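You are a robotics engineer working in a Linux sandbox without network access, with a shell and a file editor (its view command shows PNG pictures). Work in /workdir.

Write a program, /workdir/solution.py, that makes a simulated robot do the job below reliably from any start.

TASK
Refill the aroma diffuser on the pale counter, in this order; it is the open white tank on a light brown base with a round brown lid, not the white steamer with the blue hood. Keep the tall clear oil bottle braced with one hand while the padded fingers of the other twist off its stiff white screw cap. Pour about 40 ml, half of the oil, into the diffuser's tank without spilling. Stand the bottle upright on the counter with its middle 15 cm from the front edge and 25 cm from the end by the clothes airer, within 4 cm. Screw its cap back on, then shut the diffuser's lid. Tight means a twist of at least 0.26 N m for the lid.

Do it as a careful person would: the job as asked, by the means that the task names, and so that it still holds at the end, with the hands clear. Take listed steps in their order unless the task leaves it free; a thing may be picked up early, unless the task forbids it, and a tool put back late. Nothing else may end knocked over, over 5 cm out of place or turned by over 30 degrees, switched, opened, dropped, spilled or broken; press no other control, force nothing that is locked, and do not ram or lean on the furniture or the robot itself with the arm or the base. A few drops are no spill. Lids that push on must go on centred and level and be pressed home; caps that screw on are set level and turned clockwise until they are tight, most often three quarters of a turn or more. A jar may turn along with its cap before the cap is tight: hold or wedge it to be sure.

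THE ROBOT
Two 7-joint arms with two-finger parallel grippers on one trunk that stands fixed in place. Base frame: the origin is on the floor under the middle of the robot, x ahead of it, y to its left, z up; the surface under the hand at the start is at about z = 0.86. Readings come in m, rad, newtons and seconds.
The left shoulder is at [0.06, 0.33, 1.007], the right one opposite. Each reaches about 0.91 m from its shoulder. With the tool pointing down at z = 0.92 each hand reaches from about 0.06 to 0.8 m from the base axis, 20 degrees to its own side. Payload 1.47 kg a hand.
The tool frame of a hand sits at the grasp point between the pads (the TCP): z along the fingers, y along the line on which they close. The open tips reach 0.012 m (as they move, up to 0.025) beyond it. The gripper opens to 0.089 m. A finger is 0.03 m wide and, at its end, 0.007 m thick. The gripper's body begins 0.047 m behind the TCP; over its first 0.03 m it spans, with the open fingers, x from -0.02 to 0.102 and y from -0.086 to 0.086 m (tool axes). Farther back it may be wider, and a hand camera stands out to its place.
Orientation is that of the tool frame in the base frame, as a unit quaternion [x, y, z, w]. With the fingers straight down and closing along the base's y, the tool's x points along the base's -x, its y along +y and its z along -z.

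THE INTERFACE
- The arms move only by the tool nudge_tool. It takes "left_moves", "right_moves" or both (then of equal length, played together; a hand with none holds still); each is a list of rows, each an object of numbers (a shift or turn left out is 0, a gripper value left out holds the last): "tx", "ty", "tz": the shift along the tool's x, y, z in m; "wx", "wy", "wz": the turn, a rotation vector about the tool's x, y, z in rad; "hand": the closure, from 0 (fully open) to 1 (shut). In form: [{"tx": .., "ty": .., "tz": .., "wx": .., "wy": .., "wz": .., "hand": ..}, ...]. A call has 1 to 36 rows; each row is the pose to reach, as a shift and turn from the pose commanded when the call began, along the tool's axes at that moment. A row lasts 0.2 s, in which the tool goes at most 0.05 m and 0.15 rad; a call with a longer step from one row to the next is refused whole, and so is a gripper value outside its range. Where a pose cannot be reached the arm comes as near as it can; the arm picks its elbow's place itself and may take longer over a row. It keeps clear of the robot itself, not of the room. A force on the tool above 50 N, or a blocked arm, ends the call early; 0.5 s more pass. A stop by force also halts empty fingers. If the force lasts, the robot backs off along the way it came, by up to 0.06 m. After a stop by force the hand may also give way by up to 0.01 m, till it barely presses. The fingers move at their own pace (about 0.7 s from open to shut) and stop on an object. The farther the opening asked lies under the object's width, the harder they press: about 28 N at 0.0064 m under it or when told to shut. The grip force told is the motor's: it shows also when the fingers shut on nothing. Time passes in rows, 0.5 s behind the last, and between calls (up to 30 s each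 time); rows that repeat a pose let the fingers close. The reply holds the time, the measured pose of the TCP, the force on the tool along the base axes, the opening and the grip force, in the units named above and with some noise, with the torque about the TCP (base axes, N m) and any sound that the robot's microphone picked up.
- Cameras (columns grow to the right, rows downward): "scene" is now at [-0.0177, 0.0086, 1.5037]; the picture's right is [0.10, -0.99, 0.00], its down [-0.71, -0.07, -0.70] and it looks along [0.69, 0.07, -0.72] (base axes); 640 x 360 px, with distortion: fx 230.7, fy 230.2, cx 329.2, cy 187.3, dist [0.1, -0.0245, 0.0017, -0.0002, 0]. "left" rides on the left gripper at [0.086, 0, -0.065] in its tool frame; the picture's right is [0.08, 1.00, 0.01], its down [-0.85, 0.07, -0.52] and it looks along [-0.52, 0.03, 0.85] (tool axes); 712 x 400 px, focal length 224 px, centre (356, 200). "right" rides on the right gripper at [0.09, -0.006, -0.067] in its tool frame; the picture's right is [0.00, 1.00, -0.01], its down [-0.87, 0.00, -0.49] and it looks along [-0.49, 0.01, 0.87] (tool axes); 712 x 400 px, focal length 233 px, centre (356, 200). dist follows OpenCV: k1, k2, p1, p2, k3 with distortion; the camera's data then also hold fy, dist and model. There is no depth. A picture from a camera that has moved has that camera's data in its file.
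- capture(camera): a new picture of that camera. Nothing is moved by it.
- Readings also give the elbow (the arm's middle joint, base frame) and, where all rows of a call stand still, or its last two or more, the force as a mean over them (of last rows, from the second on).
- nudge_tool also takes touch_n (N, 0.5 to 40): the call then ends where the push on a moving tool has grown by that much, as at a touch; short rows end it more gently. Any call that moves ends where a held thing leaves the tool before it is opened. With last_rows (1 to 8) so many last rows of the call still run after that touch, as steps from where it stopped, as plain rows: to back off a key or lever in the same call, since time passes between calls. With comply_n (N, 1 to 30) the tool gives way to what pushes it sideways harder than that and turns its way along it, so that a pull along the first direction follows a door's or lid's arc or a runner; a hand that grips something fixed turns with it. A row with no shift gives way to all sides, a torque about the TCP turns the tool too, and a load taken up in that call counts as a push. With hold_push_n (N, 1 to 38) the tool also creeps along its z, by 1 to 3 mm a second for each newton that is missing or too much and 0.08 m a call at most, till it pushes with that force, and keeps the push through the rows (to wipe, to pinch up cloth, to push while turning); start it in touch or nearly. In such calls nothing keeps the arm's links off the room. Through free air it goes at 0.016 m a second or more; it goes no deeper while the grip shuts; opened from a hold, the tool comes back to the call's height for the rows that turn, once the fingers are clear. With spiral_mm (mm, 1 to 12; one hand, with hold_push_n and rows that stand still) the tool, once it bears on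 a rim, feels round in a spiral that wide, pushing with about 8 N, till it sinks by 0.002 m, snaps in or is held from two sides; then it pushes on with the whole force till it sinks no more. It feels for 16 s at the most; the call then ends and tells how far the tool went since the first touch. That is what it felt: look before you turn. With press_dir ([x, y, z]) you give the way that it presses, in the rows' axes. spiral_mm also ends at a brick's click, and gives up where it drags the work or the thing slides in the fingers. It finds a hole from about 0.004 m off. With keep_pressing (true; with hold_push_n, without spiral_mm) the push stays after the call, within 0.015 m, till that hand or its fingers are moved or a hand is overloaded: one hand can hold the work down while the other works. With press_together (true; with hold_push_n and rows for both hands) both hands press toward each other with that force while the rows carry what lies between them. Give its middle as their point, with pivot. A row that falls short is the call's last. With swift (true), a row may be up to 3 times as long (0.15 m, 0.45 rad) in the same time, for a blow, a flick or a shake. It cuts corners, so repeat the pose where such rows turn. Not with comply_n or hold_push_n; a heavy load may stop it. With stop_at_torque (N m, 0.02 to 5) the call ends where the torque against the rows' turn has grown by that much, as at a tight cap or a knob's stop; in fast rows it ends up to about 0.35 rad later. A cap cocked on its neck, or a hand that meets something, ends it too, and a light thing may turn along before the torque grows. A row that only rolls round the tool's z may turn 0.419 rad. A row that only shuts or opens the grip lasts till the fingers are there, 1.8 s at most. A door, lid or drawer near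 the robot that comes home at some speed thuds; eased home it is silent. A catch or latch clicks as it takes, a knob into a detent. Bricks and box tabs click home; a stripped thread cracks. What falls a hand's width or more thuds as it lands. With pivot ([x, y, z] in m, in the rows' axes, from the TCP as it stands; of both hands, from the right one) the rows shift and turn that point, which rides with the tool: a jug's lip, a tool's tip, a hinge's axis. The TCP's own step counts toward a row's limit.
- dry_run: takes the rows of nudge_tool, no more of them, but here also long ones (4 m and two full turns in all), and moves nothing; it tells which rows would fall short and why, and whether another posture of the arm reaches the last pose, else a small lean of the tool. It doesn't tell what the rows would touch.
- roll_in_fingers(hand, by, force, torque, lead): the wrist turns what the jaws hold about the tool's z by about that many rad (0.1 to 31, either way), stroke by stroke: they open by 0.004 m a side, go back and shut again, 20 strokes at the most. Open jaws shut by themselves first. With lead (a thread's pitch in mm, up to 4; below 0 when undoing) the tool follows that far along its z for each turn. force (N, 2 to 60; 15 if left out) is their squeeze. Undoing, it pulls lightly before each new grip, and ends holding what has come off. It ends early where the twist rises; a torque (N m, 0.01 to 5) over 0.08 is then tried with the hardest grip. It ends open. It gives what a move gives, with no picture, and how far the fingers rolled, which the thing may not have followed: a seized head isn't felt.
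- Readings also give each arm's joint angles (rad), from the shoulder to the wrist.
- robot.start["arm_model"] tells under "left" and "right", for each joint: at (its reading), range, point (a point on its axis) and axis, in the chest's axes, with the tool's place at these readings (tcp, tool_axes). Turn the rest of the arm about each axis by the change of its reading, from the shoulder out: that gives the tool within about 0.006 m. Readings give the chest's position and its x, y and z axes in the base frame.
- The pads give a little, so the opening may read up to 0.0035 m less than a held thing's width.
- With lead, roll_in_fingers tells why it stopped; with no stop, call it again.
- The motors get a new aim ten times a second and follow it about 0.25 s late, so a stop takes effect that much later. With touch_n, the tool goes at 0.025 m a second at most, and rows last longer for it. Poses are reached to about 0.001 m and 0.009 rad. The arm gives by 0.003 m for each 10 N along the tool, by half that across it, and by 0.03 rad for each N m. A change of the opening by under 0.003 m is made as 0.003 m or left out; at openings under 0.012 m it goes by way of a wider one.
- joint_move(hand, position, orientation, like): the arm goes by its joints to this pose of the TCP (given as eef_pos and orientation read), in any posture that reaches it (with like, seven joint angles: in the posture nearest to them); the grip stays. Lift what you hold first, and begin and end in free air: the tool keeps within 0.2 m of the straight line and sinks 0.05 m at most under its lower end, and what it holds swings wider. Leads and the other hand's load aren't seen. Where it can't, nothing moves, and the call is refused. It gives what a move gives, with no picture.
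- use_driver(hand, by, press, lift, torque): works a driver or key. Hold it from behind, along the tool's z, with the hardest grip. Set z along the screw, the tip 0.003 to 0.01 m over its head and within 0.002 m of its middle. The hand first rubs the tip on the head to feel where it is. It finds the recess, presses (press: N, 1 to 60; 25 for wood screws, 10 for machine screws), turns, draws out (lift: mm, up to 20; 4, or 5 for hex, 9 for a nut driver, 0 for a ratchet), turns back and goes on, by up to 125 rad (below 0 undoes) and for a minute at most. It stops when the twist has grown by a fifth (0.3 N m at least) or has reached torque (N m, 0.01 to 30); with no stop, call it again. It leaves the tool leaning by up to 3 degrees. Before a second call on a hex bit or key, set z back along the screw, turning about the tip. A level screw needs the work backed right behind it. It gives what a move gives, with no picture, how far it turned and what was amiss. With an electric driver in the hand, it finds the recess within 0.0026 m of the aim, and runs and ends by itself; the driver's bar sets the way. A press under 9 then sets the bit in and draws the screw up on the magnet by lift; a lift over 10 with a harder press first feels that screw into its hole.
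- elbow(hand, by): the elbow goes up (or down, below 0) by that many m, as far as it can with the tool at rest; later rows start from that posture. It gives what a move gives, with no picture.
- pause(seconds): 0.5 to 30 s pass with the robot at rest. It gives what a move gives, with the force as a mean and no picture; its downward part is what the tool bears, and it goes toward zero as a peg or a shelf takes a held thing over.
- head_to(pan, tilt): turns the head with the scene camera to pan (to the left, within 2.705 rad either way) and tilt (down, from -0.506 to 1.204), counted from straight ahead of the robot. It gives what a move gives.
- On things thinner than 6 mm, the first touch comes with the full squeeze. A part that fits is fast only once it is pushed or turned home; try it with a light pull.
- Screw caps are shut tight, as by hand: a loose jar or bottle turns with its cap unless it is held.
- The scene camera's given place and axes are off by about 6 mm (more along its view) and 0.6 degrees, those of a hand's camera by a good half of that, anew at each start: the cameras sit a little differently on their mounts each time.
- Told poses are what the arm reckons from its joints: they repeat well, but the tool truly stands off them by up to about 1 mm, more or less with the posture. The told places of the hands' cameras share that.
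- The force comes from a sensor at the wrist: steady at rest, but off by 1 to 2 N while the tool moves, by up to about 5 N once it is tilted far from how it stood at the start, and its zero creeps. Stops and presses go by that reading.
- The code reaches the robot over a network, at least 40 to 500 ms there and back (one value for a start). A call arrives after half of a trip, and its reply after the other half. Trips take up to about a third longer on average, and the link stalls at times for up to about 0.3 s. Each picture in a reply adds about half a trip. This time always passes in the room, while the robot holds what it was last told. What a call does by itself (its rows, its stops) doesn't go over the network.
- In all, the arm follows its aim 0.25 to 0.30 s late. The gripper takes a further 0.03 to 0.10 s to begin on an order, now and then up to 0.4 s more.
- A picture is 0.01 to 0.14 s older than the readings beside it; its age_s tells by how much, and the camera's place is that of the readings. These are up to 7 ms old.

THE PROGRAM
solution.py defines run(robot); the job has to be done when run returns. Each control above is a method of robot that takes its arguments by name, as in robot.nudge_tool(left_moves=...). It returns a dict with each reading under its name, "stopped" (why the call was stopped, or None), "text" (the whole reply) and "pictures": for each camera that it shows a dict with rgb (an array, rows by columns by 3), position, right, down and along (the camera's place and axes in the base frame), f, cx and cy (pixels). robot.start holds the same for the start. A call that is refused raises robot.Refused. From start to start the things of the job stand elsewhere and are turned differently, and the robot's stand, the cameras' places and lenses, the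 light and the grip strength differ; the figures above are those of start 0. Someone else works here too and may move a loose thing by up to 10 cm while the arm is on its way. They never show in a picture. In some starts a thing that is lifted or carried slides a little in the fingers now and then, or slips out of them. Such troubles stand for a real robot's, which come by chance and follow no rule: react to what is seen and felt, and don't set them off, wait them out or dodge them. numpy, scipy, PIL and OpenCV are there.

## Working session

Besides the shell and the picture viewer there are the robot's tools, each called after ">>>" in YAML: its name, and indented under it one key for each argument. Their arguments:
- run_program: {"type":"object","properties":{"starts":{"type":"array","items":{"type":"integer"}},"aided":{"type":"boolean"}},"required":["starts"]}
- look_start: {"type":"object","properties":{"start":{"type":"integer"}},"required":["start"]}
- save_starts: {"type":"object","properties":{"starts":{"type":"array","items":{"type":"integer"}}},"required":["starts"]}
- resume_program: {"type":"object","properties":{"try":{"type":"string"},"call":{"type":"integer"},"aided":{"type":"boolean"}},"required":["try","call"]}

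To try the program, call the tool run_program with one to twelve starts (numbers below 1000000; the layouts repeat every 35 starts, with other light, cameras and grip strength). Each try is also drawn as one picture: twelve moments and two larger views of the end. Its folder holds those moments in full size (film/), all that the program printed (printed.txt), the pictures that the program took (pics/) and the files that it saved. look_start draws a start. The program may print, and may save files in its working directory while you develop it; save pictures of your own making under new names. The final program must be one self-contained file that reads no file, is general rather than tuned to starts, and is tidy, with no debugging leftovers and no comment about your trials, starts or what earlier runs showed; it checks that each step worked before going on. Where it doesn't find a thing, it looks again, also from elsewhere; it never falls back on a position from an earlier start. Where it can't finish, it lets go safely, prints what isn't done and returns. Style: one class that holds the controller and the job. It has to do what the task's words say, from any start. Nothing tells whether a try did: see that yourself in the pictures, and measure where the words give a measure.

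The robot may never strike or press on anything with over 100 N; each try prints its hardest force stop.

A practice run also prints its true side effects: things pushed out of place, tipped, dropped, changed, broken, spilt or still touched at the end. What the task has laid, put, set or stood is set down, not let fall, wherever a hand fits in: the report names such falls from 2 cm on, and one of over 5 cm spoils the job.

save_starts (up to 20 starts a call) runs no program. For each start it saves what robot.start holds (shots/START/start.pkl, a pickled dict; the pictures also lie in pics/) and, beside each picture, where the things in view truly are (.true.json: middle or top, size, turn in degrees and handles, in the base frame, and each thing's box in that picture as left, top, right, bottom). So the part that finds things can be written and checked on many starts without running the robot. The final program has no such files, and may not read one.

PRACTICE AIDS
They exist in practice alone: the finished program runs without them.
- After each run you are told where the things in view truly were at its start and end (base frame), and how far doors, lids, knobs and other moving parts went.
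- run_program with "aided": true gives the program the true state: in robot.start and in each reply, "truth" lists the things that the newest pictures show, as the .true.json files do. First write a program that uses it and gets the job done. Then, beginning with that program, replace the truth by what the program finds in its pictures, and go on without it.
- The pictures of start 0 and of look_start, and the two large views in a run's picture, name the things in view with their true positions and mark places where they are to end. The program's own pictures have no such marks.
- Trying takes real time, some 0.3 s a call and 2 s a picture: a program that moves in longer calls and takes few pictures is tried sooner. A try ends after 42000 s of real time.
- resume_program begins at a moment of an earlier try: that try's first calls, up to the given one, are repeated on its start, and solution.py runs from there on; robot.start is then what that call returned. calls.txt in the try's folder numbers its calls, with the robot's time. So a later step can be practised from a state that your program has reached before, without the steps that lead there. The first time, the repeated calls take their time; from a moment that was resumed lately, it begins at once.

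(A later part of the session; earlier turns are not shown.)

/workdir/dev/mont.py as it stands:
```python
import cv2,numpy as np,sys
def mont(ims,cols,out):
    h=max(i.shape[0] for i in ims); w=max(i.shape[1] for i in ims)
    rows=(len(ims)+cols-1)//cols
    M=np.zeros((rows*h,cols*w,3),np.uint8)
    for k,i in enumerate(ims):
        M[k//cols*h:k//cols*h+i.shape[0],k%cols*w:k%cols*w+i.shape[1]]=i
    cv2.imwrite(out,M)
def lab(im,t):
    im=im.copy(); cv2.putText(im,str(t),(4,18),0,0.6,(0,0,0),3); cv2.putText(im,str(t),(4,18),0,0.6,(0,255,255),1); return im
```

View /workdir/view/sc0.jpg

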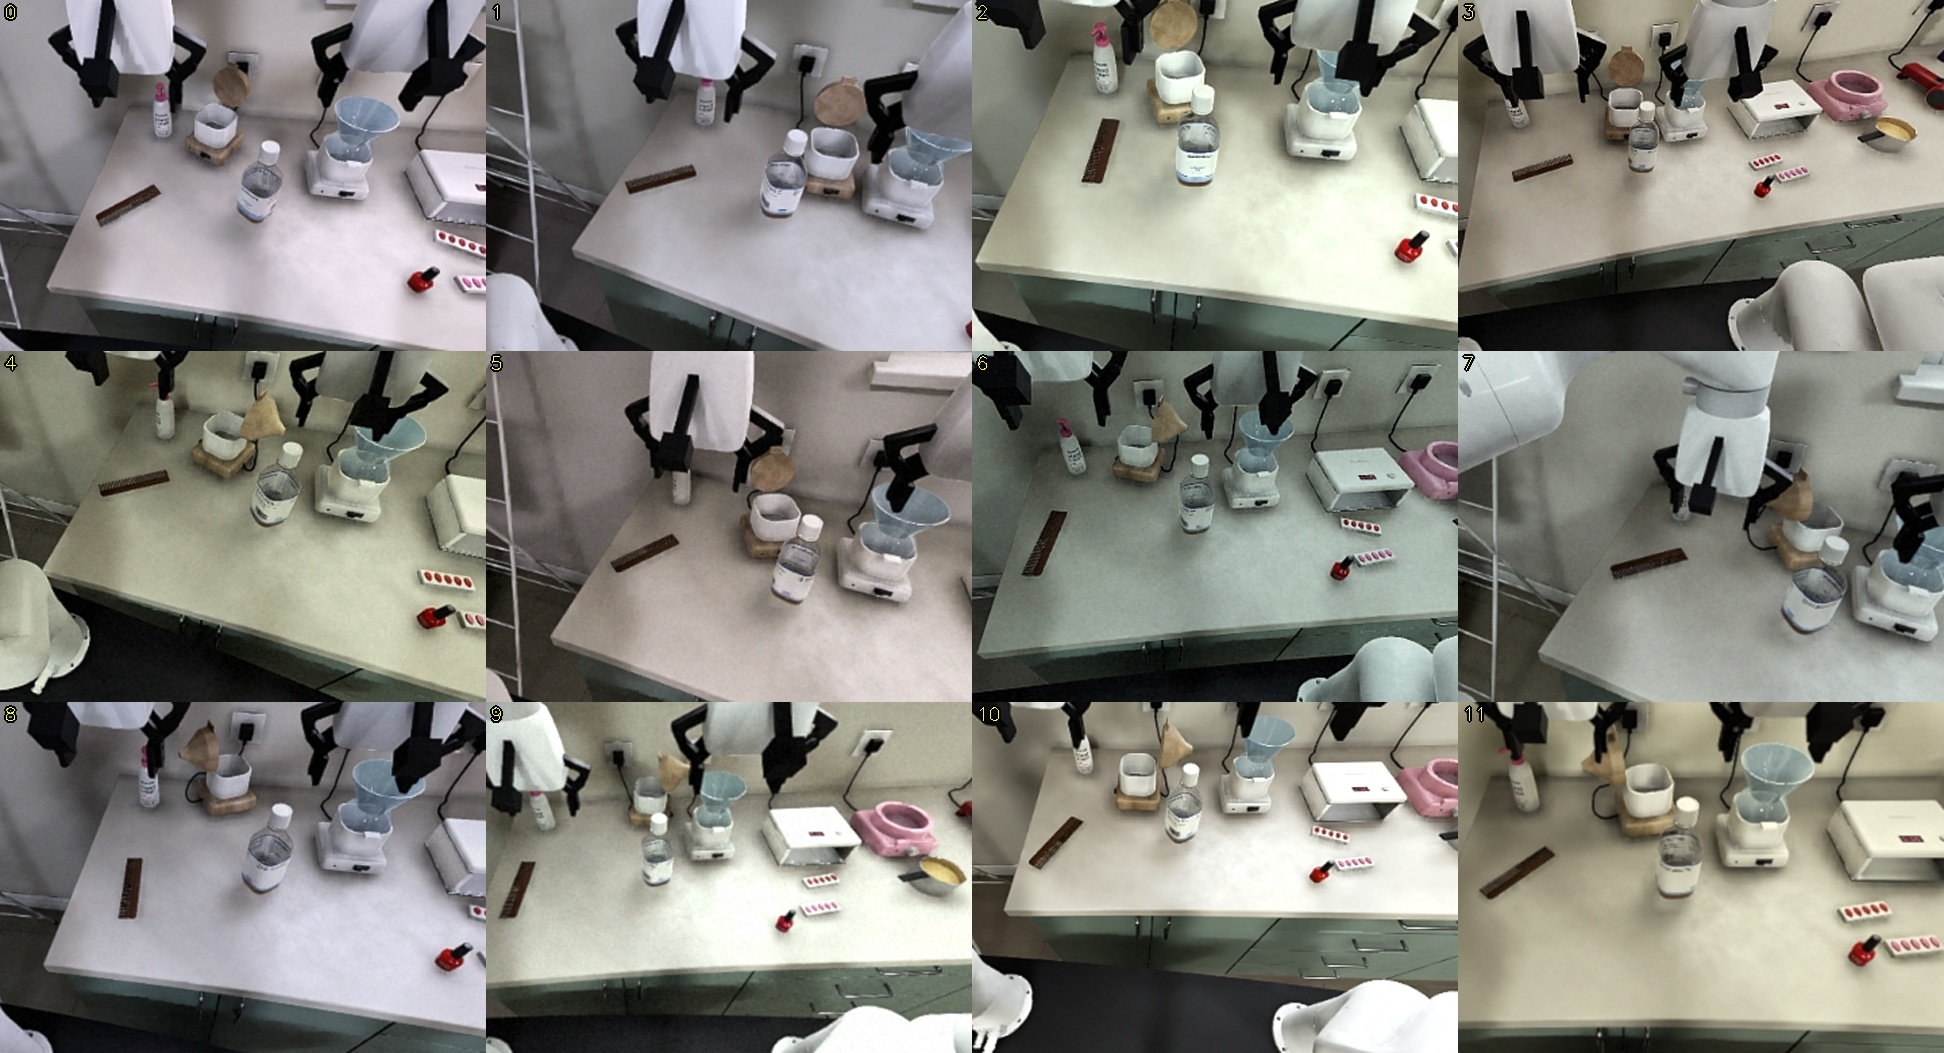

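View /workdir/view/sc1.jpg

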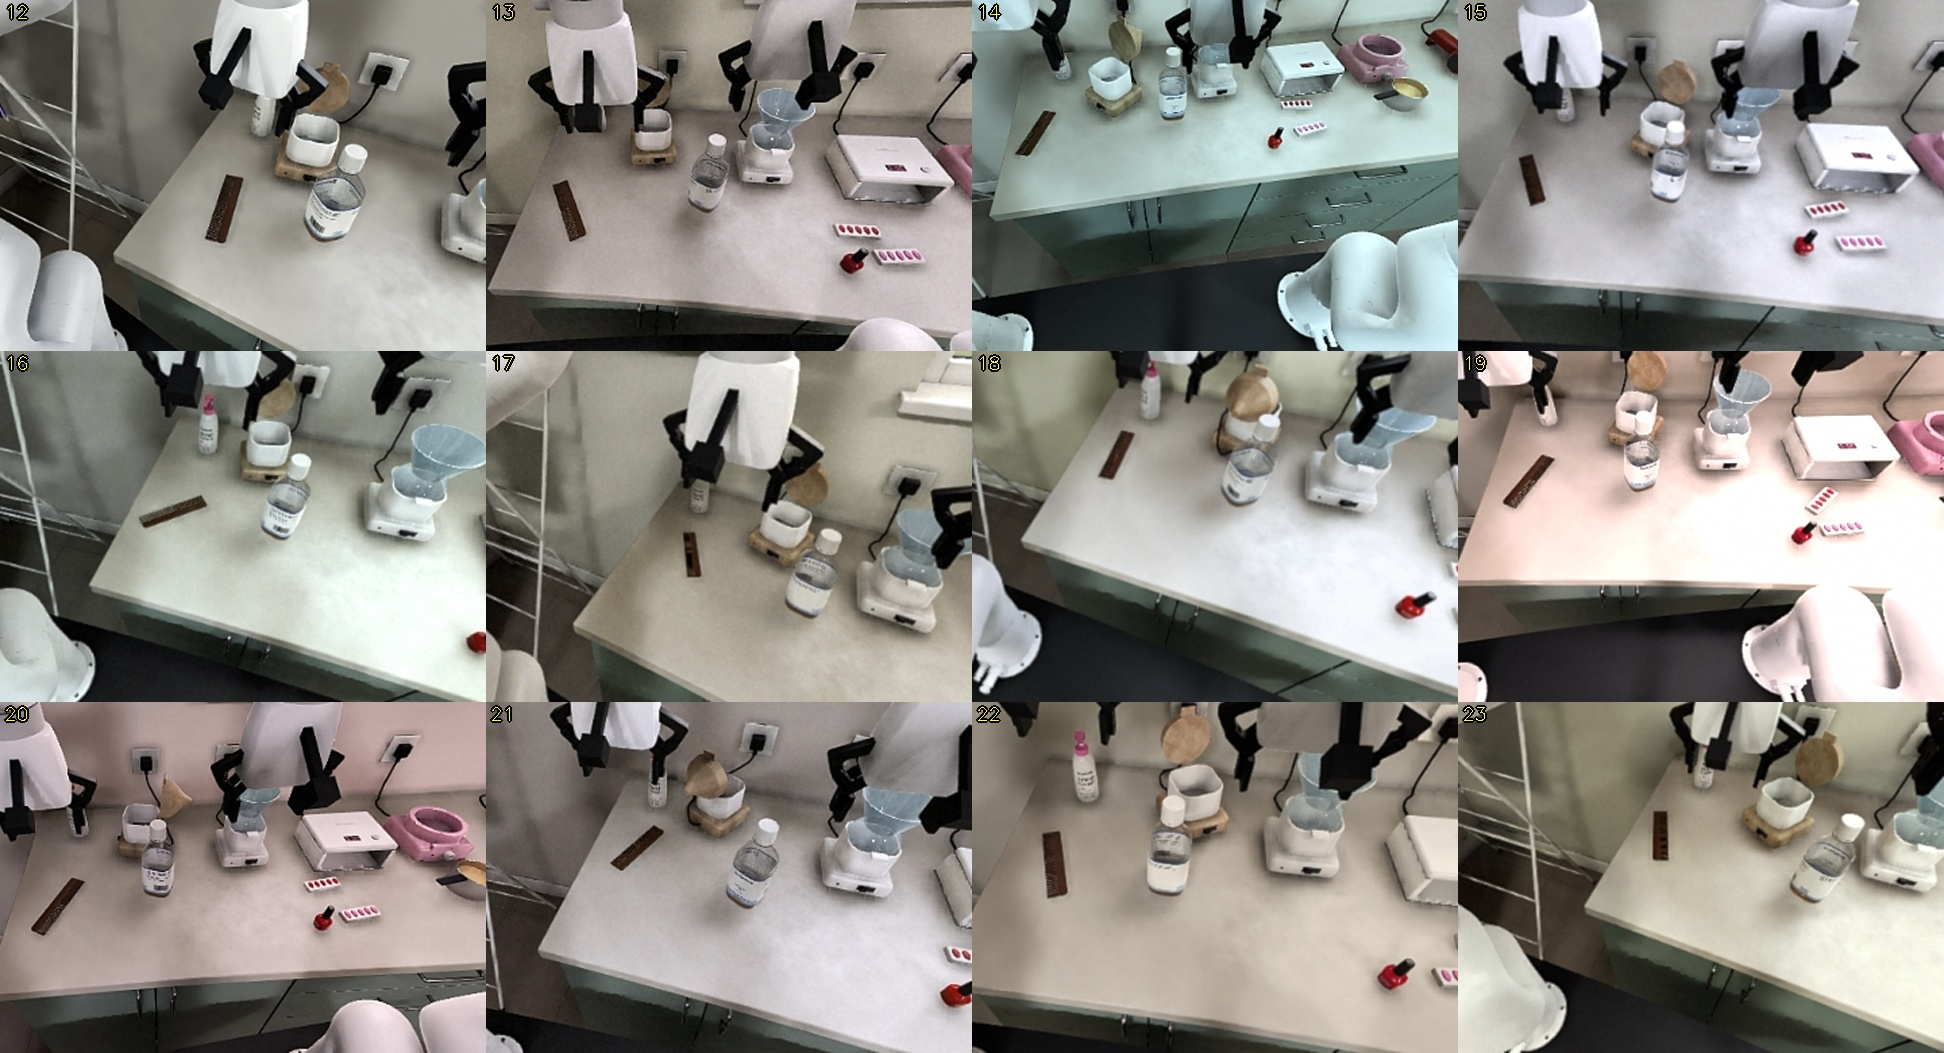

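View /workdir/view/sc2.jpg

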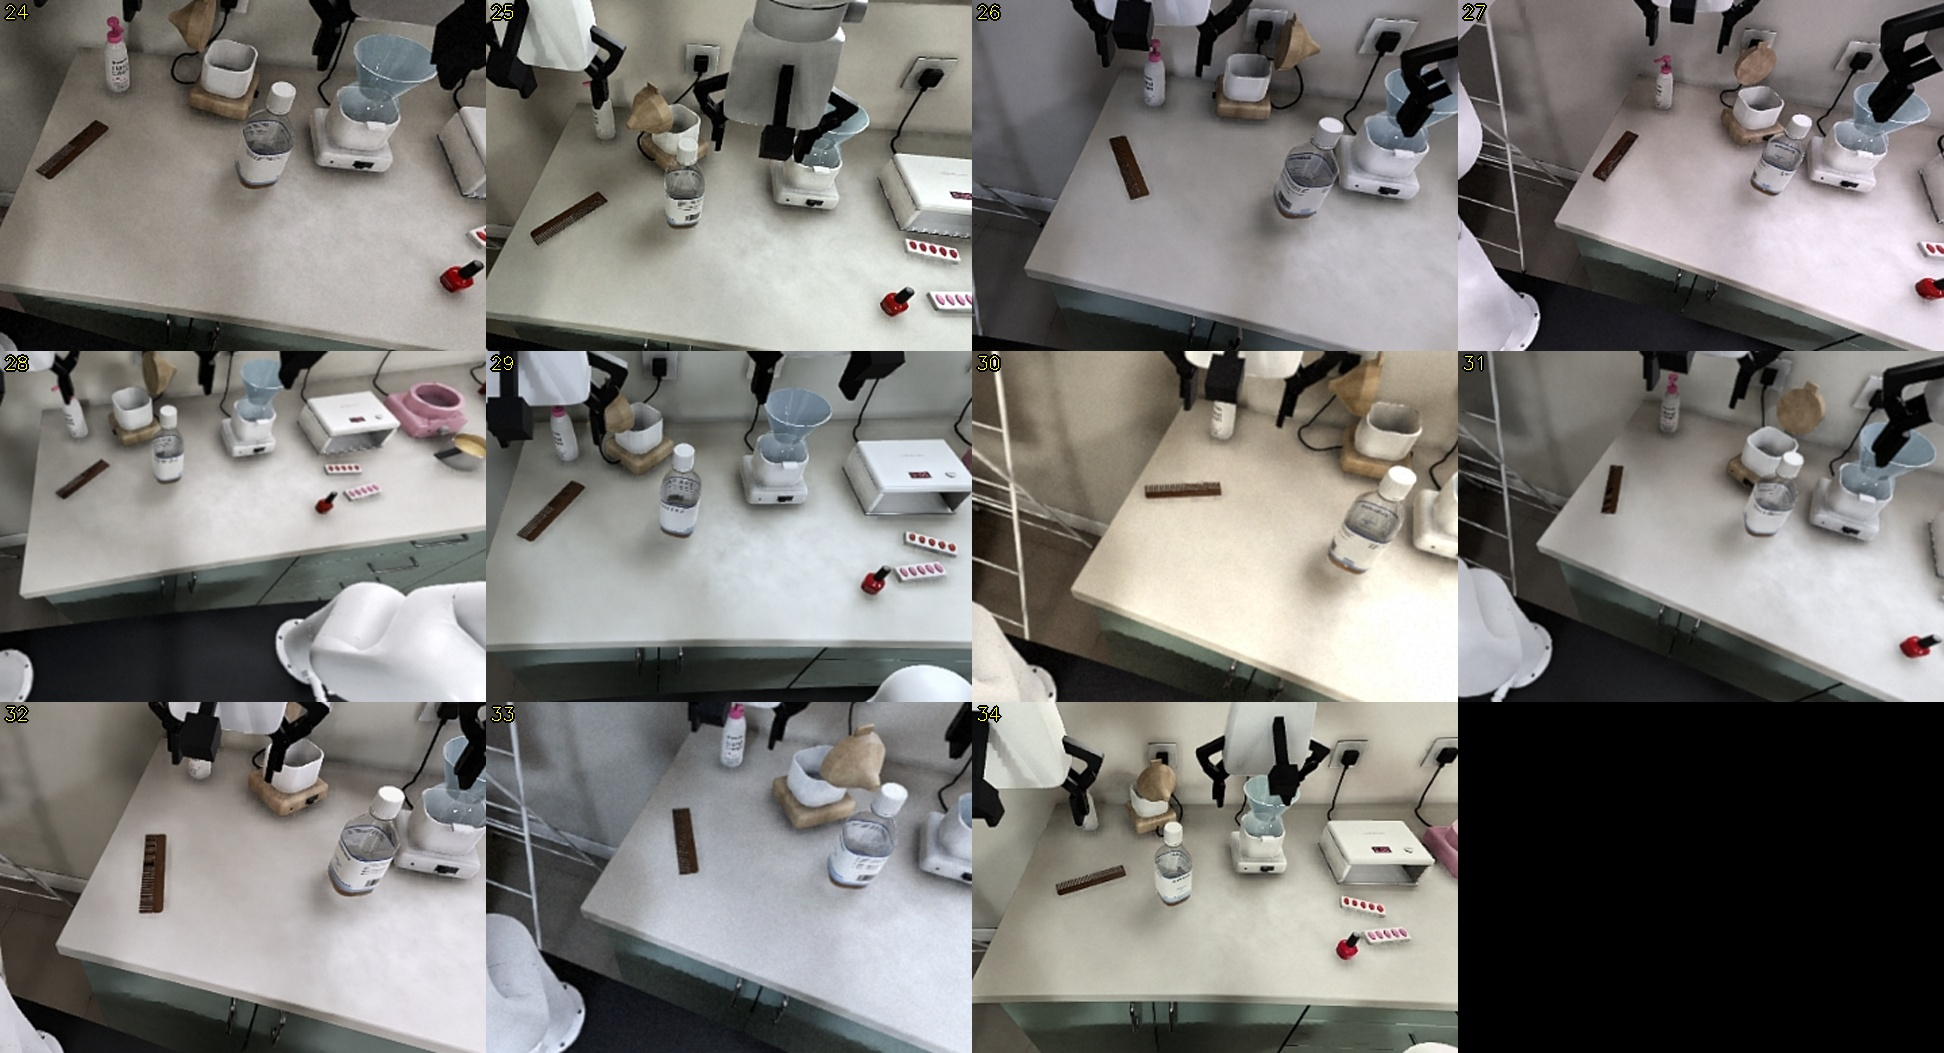

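```bash
cd /workdir; cat > dev/base.py <<'E'
import numpy as np, pickle, os
from scipy.spatial.transform import Rotation as Rot
def frame(z,x):
    z=np.array(z,float); z/=np.linalg.norm(z); x=np.array(x,float); x-=z*(x@z); x/=np.linalg.norm(x)
    return np.column_stack([x,np.cross(z,x),z])
class B:
    def __init__(s,robot):
        s.r=robot; s.last=robot.start; s.cmd={h:s.pose(h) for h in('left','right')}; s.n=0
    def pose(s,h): return np.array(s.last[h+'_eef_pos']),Rot.from_quat(s.last[h+'_orientation']).as_matrix()
    def rows(s,h,poses,v=0.04,w=0.12,hand=None):
        p0,R0=s.cmd[h]; pa,Ra=p0,R0; out=[]
        for p,R in poses:
            p=np.array(p,float); rv=Rot.from_matrix(Ra.T@R).as_rotvec()
            n=max(1,int(np.ceil(max(np.linalg.norm(p-pa)/v,np.linalg.norm(rv)/w))))
            for k in range(1,n+1): out.append((pa+(p-pa)*k/n,Ra@Rot.from_rotvec(rv*k/n).as_matrix()))
            pa,Ra=p,R
        return out
    def go(s,h,p,R=None,v=0.04,w=0.12,hand=None,hold=0,**kw):
        if R is None: R=s.cmd[h][1]
        return s.play(h,s.rows(h,[(p,R)],v,w)+[(np.array(p,float),R)]*hold,hand,**kw)
    def play(s,h,path,hand=None,**kw):
        while path:
            part,path=path[:36],path[36:]; p0,R0=s.cmd[h]; rows=[]
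            for p,R in part:
                t=R0.T@(p-p0); w=Rot.from_matrix(R0.T@R).as_rotvec()
                r=dict(zip(('tx','ty','tz','wx','wy','wz'),map(float,[*t,*w])))
                if hand is not None: r['hand']=hand
                rows.append(r)
            s.last=s.r.nudge_tool(**{h+'_moves':rows},**kw)
            s.cmd[h]=part[-1]
            pm,Rm=s.pose(h); e=np.linalg.norm(pm-part[-1][0]); a=Rot.from_matrix(Rm.T@part[-1][1]).magnitude()
            if s.last['stopped'] or e>0.005 or a>0.03:
                print('!!',h,s.last['stopped'],round(e,4),round(a,3)); print(s.last['text']); s.cmd[h]=(pm,Rm); break
        return s.last
    def jm(s,h,p,R,**kw):
        s.last=s.r.joint_move(hand=h,position=[float(x) for x in p],orientation=[float(x) for x in Rot.from_matrix(R).as_quat()],**kw)
        s.cmd[h]=(np.array(p,float),R); return s.last
    def grip(s,h,c,n=1):
        s.last=s.r.nudge_tool(**{h+'_moves':[{'hand':c}]*n}); return s.last
    def cap(s,c,tag=''):
        r=s.r.capture(camera=c); s.n+=1
        pickle.dump({k:v for k,v in r.items()},open(f'c{s.n:02d}_{c}_{tag}.pkl','wb')); return r
    def show(s,h,t=''):
        l=s.last; print(t,l['time_s'],h,l[h+'_eef_pos'],'F',l[h+'_wrist_force'],'T',l[h+'_ft_torque'],'w',l[h+'_grip_width'],l[h+'_grasp_force'],'q',l[h+'_joint angles'],l['stopped'])
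def truth(r): return {t['name']:t for t in r['truth']}
E
cat > dev/e1.py <<'E'
def run(robot):
    import os
    print(os.getcwd(), os.path.exists('/workdir/dev'))
    b=B(robot); T=truth(robot.start); print(robot.start['truth'])
    bot=np.array(T['diffuser oil bottle']['centre']); dif=np.array(T['aroma diffuser']['centre']); z0=T['diffuser oil bottle']['foot_top_z'][0]
    r=b.go('right',[0.25,-0.35,1.2]); print(r['text'], r.keys(), r['pictures'].keys())
    b.go('left',[0.27,0.35,1.2])
    b.cap('scene')
    for pan,tilt in[(0,0.2),(0.9,0.5),(-0.7,0.4),(0,1.2),(1.6,0.8)]:
        r=robot.head_to(pan=pan,tilt=tilt); print(r['pictures'].keys()); b.cap('scene')
    robot.head_to(pan=0,tilt=0.7)
    for az,d,h in[(-45,0.2,0.2),(-45,0.12,0.12),(-45,0.12,0.06),(-45,0.07,0.06)]:
        a=np.radians(az); z=np.array([np.cos(a),np.sin(a),0]); p=bot-z*d; p[2]=z0+h
        R=frame(z,[0,0,1])
        if d==0.2: r=b.jm('left',p,R); print(r['text'])
        else: b.go('left',p,R)
        b.show('left'); b.cap('left'); b.cap('scene')
    R=frame([0,0,-1],[-1,0,0])
    b.go('right',[bot[0],bot[1],z0+0.33],R); b.cap('right')
    b.go('right',[bot[0]+0.09,bot[1],z0+0.28],R); b.cap('right')
    R=frame([0.5,0,-1],[-1,0,0])
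    b.go('right',[dif[0]-0.03,dif[1],z0+0.28],R); b.cap('right'); b.cap('scene'); b.show('right')
E
cat dev/base.py dev/e1.py > solution.py
```

```text
(no output)
```

>>> run_program:
  starts: [0]
  aided: true

```text
start 0: the program ran to its end; ended at 34 s after 33 calls; force stops 0; side effects: none; picture: runs/003_start0/film.png
truly, at the start (base frame, m): diffuser oil bottle middle [0.439, -0.106, 0.966], turned -132.0 degrees; aroma diffuser middle [0.652, 0.004, 0.917], turned -121.0 degrees; grooming counter middle [0.472, -1.087, 0.842], turned 88.0 degrees; aroma diffuser hood middle [0.72, -0.037, 1.032], turned to 90.2 degrees (shut 0.0, open 95.0); lid middle [0.439, -0.106, 1.061], turned -132.0 degrees; face steamer hood middle [0.559, -0.31, 1.03], turned to -0.0 degrees (shut 0.0, open 95.0); day cream pump bottle middle [0.679, 0.073, 1.463], turned -107.0 degrees; face toner bottle middle [0.673, 0.152, 1.474], turned -97.0 degrees; face steamer switch middle [0.49, -0.315, 0.886], slid to 0.0 (shut 0.0, open 0.014); comb middle [0.421, 0.204, 0.862], turned 132.0 degrees; nail polish bottle middle [0.296, -0.41, 0.896], turned -60.0 degrees; face steamer middle [0.56, -0.31, 0.917], turned -92.0 degrees
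truly, at the end (base frame, m): diffuser oil bottle middle [0.439, -0.106, 0.966], turned -132.0 degrees; aroma diffuser middle [0.652, 0.004, 0.917], turned -121.0 degrees; grooming counter middle [0.472, -1.087, 0.842], turned 88.0 degrees; aroma diffuser hood middle [0.72, -0.037, 1.032], turned to 90.2 degrees (shut 0.0, open 95.0); lid middle [0.439, -0.106, 1.061], turned -132.0 degrees; white hand cream pump bottle pump middle [0.69, 0.161, 1.027], slid to -0.0 (shut 0.0, open 0.014); aroma diffuser switch middle [0.588, 0.033, 0.886], slid to 0.0 (shut 0.0, open 0.014); aroma diffuser plug middle [0.814, -0.059, 1.03], turned -92.0 degrees; comb middle [0.421, 0.204, 0.862], turned 132.0 degrees; hand cream pump bottle middle [0.696, 0.161, 0.931], turned -84.0 degrees; face steamer switch middle [0.49, -0.315, 0.886], slid to 0.0 (shut 0.0, open 0.014); aroma diffuser cord middle [0.789, -0.039, 0.895]; face steamer middle [0.56, -0.31, 0.917], turned -92.0 degrees; face steamer hood middle [0.559, -0.31, 1.03], turned to -0.0 degrees (shut 0.0, open 95.0); day cream pump bottle middle [0.679, 0.073, 1.463], turned -107.0 degrees; day cream pump bottle middle [0.743, 0.073, 1.463], turned -72.0 degrees
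truly, parts that move: aroma diffuser hood turns from 0 (shut) to 95 (open) degrees: 90.2 at the start, 90.2 to 90.2 on the way, 90.2 at the end; face steamer hood turns from 0 (shut) to 95 (open) degrees: -0 at the start, -0 to -0 on the way, -0 at the end; face steamer switch slides from 0 (shut) to 14 (open) mm: 0 at the start, 0 to 0 on the way, 0 at the end; nail lamp timer button slides from 0 (shut) to 3 (open) mm: -0 at the start, -0 to -0 on the way, -0 at the end; white hand cream pump bottle pump slides from 0 (shut) to 14 (open) mm: -0 at the start, -0 to -0 on the way, -0 at the end; aroma diffuser switch slides from 0 (shut) to 14 (open) mm: 0 at the start, 0 to 0 on the way, 0 at the end

right_wrist_force: [0.2, 0.4, 0.1]
right_ft_torque: [-0.05, 0.03, 0.0]
right_grip_width: 0.0888
right_grasp_force: 0.2
right_joint angles: [1.121, -1.014, -0.379, 1.955, -0.382, 2.131, -2.442]
right_elbow: [-0.02, -0.539, 1.203]
right joints allow a turn about the tool's z of: [6.283, -1.745]
chest position: [0.0, 0.0001, 1.0069]
chest axes: [[1.0, -0.0001, 0.0], [0.0001, 1.0, -0.0001], [0.0, 0.0001, 1.0]]
head pan, tilt: [0.101, 0.799] dict_keys(['stopped', 'text', 'time_s', 'left_eef_pos', 'left_orientation', 'left_wrist_force', 'left_ft_torque', 'left_grip_width', 'left_grasp_force', 'left_joint angles', 'left_elbow', 'right_eef_pos', 'right_orientation', 'right_wrist_force', 'right_ft_torque', 'right_grip_width', 'right_grasp_force', 'right_joint angles', 'right_elbow', "right joints allow a turn about the tool's z of", 'chest position', 'chest axes', 'head pan, tilt', 'truth', 'pictures']) dict_keys([])
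dict_keys([])
dict_keys([])
dict_keys([])
dict_keys([])
dict_keys([])
time_s: 21.9
left_eef_pos: [0.2966, 0.0356, 1.0601]
left_orientation: [0.654, -0.27, 0.654, 0.27]
left_wrist_force: [-0.5, 0.3, 0.1]
left_ft_torque: [0.01, 0.0, 0.04]
left_grip_width: 0.0888
left_grasp_force: 0.1
left_joint angles: [1.457, -1.173, -0.696, 3.068, -2.686, 0.698, 2.121]
left_elbow: [0.0651, 0.5869, 1.1581]
right_eef_pos: [0.2497, -0.3497, 1.2001]
right_orientation: [0.0, 1.0, 0.0, 0.001]
right_wrist_force: [0.1, 0.1, 0.3]
right_ft_torque: [0.0, 0.02, 0.0]
right_grip_width: 0.0888
right_grasp_force: 0.1
right_joint angles: [1.121, -1.014, -0.38, 1.955, -0.382, 2.131, -2.442]
right_elbow: [-0.019, -0.539, 1.203]
chest position: [0.0, 0.0, 1.0069]
chest axes: [[1.0, 0.0, 0.0], [0.0, 1.0, 0.0], [0.0, 0.0, 1.0]]
head pan, tilt: [0.002, 0.702]
 21.9 left [0.2966, 0.0356, 1.0601] F [-0.5, 0.3, 0.1] T [0.01, 0.0, 0.04] w 0.0888 0.1 q [1.457, -1.173, -0.696, 3.068, -2.686, 0.698, 2.121] None
 23.3 left [0.3548, -0.021, 0.9796] F [0.2, -0.1, -0.1] T [0.0, -0.01, 0.0] w 0.0888 0.1 q [1.913, -0.593, -1.112, 2.894, -3.053, 1.082, 2.571] None
 24.6 left [0.3543, -0.0211, 0.9207] F [0.0, 0.0, 0.0] T [0.0, -0.02, 0.03] w 0.0888 0.1 q [2.142, -0.122, -1.23, 2.897, -3.011, 1.304, 2.991] None
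 26.1 left [0.3898, -0.0565, 0.9205] F [-0.6, -0.2, 0.1] T [0.0, 0.01, 0.11] w 0.0888 0.0 q [2.859, -0.222, -1.986, 2.73, -3.063, 1.267, 2.915] None
 33.9 right [0.6228, 0.0021, 1.1409] F [-0.5, 0.8, 0.4] T [-0.1, -0.05, -0.06] w 0.0888 0.1 q [1.264, 0.461, -0.915, 1.269, 0.168, 1.154, -2.697] None
```

```bash
cd /workdir; ls -la runs/003_start0 runs/003_start0/pics runs/003_start0/film; head -c 600 runs/003_start0/printed.txt; cat runs/003_start0/calls.txt | cut -c1-200 | head -40
```

```text
runs/003_start0:
total 14896
drwxr-xr-x 4 agent agent    4096 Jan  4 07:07 .
drwxr-xr-x 3 agent agent    4096 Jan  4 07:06 ..
-rw-r--r-- 1 agent agent  693890 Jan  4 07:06 c01_scene_.pkl
-rw-r--r-- 1 agent agent  693890 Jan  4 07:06 c02_scene_.pkl
-rw-r--r-- 1 agent agent  693890 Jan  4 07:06 c03_scene_.pkl
-rw-r--r-- 1 agent agent  693890 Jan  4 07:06 c04_scene_.pkl
-rw-r--r-- 1 agent agent  693890 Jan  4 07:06 c05_scene_.pkl
-rw-r--r-- 1 agent agent  693890 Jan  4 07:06 c06_scene_.pkl
-rw-r--r-- 1 agent agent  857485 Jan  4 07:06 c07_left_.pkl
-rw-r--r-- 1 agent agent  694394 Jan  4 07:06 c08_scene_.pkl
-rw-r--r-- 1 agent agent  857522 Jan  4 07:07 c09_left_.pkl
-rw-r--r-- 1 agent agent  694431 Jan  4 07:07 c10_scene_.pkl
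-rw-r--r-- 1 agent agent  857522 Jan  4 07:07 c11_left_.pkl
-rw-r--r-- 1 agent agent  694431 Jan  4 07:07 c12_scene_.pkl
-rw-r--r-- 1 agent agent  857522 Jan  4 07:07 c13_left_.pkl
-rw-r--r-- 1 agent agent  694431 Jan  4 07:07 c14_scene_.pkl
-rw-r--r-- 1 agent agent  857533 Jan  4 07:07 c15_right_.pkl
-rw-r--r-- 1 agent agent  857529 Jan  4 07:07 c16_right_.pkl
-rw-r--r-- 1 agent agent  857536 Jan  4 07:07 c17_right_.pkl
-rw-r--r-- 1 agent agent  694444 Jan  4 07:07 c18_scene_.pkl
-rw-r--r-- 1 agent agent     603 Jan  1  1970 calls.txt
drwxr-xr-x 2 agent agent    4096 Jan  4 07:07 film
-rw-r--r-- 1 agent agent 1538358 Jan  1  1970 film.png
drwxr-xr-x 2 agent agent    4096 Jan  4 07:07 pics
-rw-r--r-- 1 agent agent    4860 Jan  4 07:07 printed.txt
-rw-r--r-- 1 agent agent    3856 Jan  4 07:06 solution.py

runs/003_start0/film:
total 3252
drwxr-xr-x 2 agent agent   4096 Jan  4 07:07 .
drwxr-xr-x 4 agent agent   4096 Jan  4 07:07 ..
-rw-r--r-- 1 agent agent 275980 Jan  1  1970 00_0s.png
-rw-r--r-- 1 agent agent 266734 Jan  1  1970 01_4s.png
-rw-r--r-- 1 agent agent 278930 Jan  1  1970 02_7s.png
-rw-r--r-- 1 agent agent 302914 Jan  1  1970 03_9s.png
-rw-r--r-- 1 agent agent 264907 Jan  1  1970 04_11s.png
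-rw-r--r-- 1 agent agent 278694 Jan  1  1970 05_13s.png
-rw-r--r-- 1 agent agent 271275 Jan  1  1970 06_22s.png
-rw-r--r-- 1 agent agent 273092 Jan  1  1970 07_24s.png
-rw-r--r-- 1 agent agent 271845 Jan  1  1970 08_25s.png
-rw-r--r-- 1 agent agent 271068 Jan  1  1970 09_26s.png
-rw-r--r-- 1 agent agent 268555 Jan  1  1970 10_34s.png
-rw-r--r-- 1 agent agent 268473 Jan  1  1970 11_34s.png

runs/003_start0/pics:
total 7348
drwxr-xr-x 2 agent agent   4096 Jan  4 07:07 .
drwxr-xr-x 4 agent agent   4096 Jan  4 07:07 ..
-rw-r--r-- 1 agent agent    199 Jan  1  1970 000_left.json
-rw-r--r-- 1 agent agent 387777 Jan  1  1970 000_left.png
-rw-r--r-- 1 agent agent    200 Jan  1  1970 000_right.json
-rw-r--r-- 1 agent agent 418282 Jan  1  1970 000_right.png
-rw-r--r-- 1 agent agent    271 Jan  1  1970 000_scene.json
-rw-r--r-- 1 agent agent 312442 Jan  1  1970 000_scene.png
-rw-r--r-- 1 agent agent    271 Jan  1  1970 003_scene.json
-rw-r--r-- 1 agent agent 307581 Jan  1  1970 003_scene.png
-rw-r--r-- 1 agent agent    271 Jan  1  1970 005_scene.json
-rw-r--r-- 1 agent agent 314541 Jan  1  1970 005_scene.png
-rw-r--r-- 1 agent agent    274 Jan  1  1970 007_scene.json
-rw-r--r-- 1 agent agent 316328 Jan  1  1970 007_scene.png
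-rw-r--r-- 1 agent agent    276 Jan  1  1970 009_scene.json
-rw-r--r-- 1 agent agent 332044 Jan  1  1970 009_scene.png
-rw-r--r-- 1 agent agent    271 Jan  1  1970 011_scene.json
-rw-r--r-- 1 agent agent 306075 Jan  1  1970 011_scene.png
-rw-r--r-- 1 agent agent    273 Jan  1  1970 013_scene.json
-rw-r--r-- 1 agent agent 311423 Jan  1  1970 013_scene.png
-rw-r--r-- 1 agent agent    201 Jan  1  1970 017_left.json
-rw-r--r-- 1 agent agent 399485 Jan  1  1970 017_left.png
-rw-r--r-- 1 agent agent    270 Jan  1  1970 018_scene.json
-rw-r--r-- 1 agent agent 310922 Jan  1  1970 018_scene.png
-rw-r--r-- 1 agent agent    201 Jan  1  1970 020_left.json
-rw-r--r-- 1 agent agent 390015 Jan  1  1970 020_left.png
-rw-r--r-- 1 agent agent    270 Jan  1  1970 021_scene.json
-rw-r--r-- 1 agent agent 312168 Jan  1  1970 021_scene.png
-rw-r--r-- 1 agent agent    201 Jan  1  1970 023_left.json
-rw-r--r-- 1 agent agent 385145 Jan  1  1970 023_left.png
-rw-r--r-- 1 agent agent    273 Jan  1  1970 024_scene.json
-rw-r--r-- 1 agent agent 310907 Jan  1  1970 024_scene.png
-rw-r--r-- 1 agent agent    202 Jan  1  1970 026_left.json
-rw-r--r-- 1 agent agent 386380 Jan  1  1970 026_left.png
-rw-r--r-- 1 agent agent    272 Jan  1  1970 027_scene.json
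-rw-r--r-- 1 agent agent 310324 Jan  1  1970 027_scene.png
-rw-r--r-- 1 agent agent    200 Jan  1  1970 029_right.json
-rw-r--r-- 1 agent agent 433192 Jan  1  1970 029_right.png
-rw-r--r-- 1 agent agent    197 Jan  1  1970 032_right.json
-rw-r--r-- 1 agent agent 434654 Jan  1  1970 032_right.png
-rw-r--r-- 1 agent agent    200 Jan  1  1970 034_right.json
-rw-r--r-- 1 agent agent 390512 Jan  1  1970 034_right.png
-rw-r--r-- 1 agent agent    272 Jan  1  1970 035_scene.json
-rw-r--r-- 1 agent agent 308148 Jan  1  1970 035_scene.png
/workdir/runs/003_start0 True
[{'name': 'diffuser oil bottle', 'centre': [0.439, -0.106, 0.966], 'size': [0.076, 0.076, 0.213], 'yaw': -132.0, 'tilt': 0, 'foot_top_z': [0.86, 1.073]}, {'name': 'aroma diffuser', 'centre': [0.652, 0.004, 0.917], 'size': [0.13, 0.13, 0.115], 'yaw': -121.0, 'tilt': 0, 'foot_top_z': [0.86, 0.975]}, {'name': 'grooming counter', 'centre': [0.472, -1.087, 0.842], 'size': [2.8, 0.62, 0.035], 'yaw': 88.0, 'tilt': 0, 'foot_top_z': [0.825, 0.86]}, {'name': 'aroma diffuser hood', 'centre': [0.72, -0.037, 1.032], 'handles': [[0.704, -0.028, 1.095]], 'moves': 'turns', 'axis'1 1.8 s nudge_tool
2 3.8 s nudge_tool
3 3.9 s capture
4 5.4 s head_to
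5 5.5 s capture
6 7.2 s head_to
7 7.2 s capture
8 9.4 s head_to
9 9.5 s capture
10 11.1 s head_to
11 11.2 s capture
12 13.4 s head_to
13 13.4 s capture
14 15.6 s head_to
15 21.9 s joint_move
16 22.0 s capture
17 22.1 s capture
18 23.3 s nudge_tool
19 23.4 s capture
20 23.5 s capture
21 24.6 s nudge_tool
22 24.6 s capture
23 24.8 s capture
24 26.1 s nudge_tool
25 26.2 s capture
26 26.3 s capture
27 29.3 s nudge_tool
28 29.4 s capture
29 31.5 s nudge_tool
30 31.5 s capture
31 33.9 s nudge_tool
32 34.0 s capture
33 34.1 s capture
```

View /workdir/runs/003_start0/film.png

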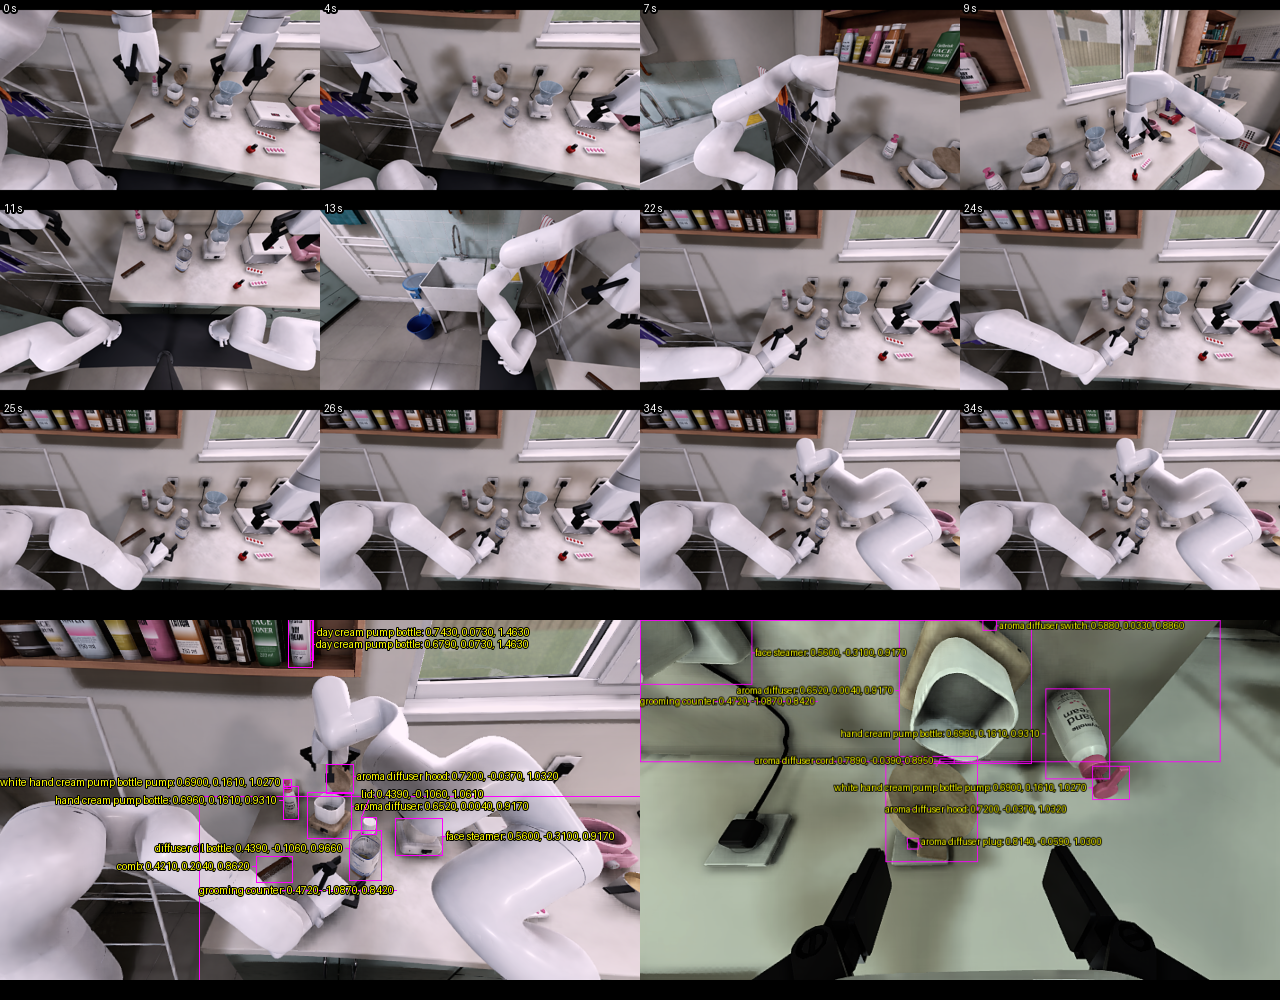

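```bash
cd /workdir; python3 -c "
import sys; sys.path.insert(0,'dev')
from mont import *
d='runs/003_start0/pics/'
mont([lab(cv2.resize(cv2.imread(d+n+'.png')[:,156:556],None,fx=1.6,fy=1.6,interpolation=cv2.INTER_CUBIC),n) for n in ['017_left','020_left','023_left','029_right','032_right','034_right']],3,'view/a.jpg')
"
```

```text
(no output)
```

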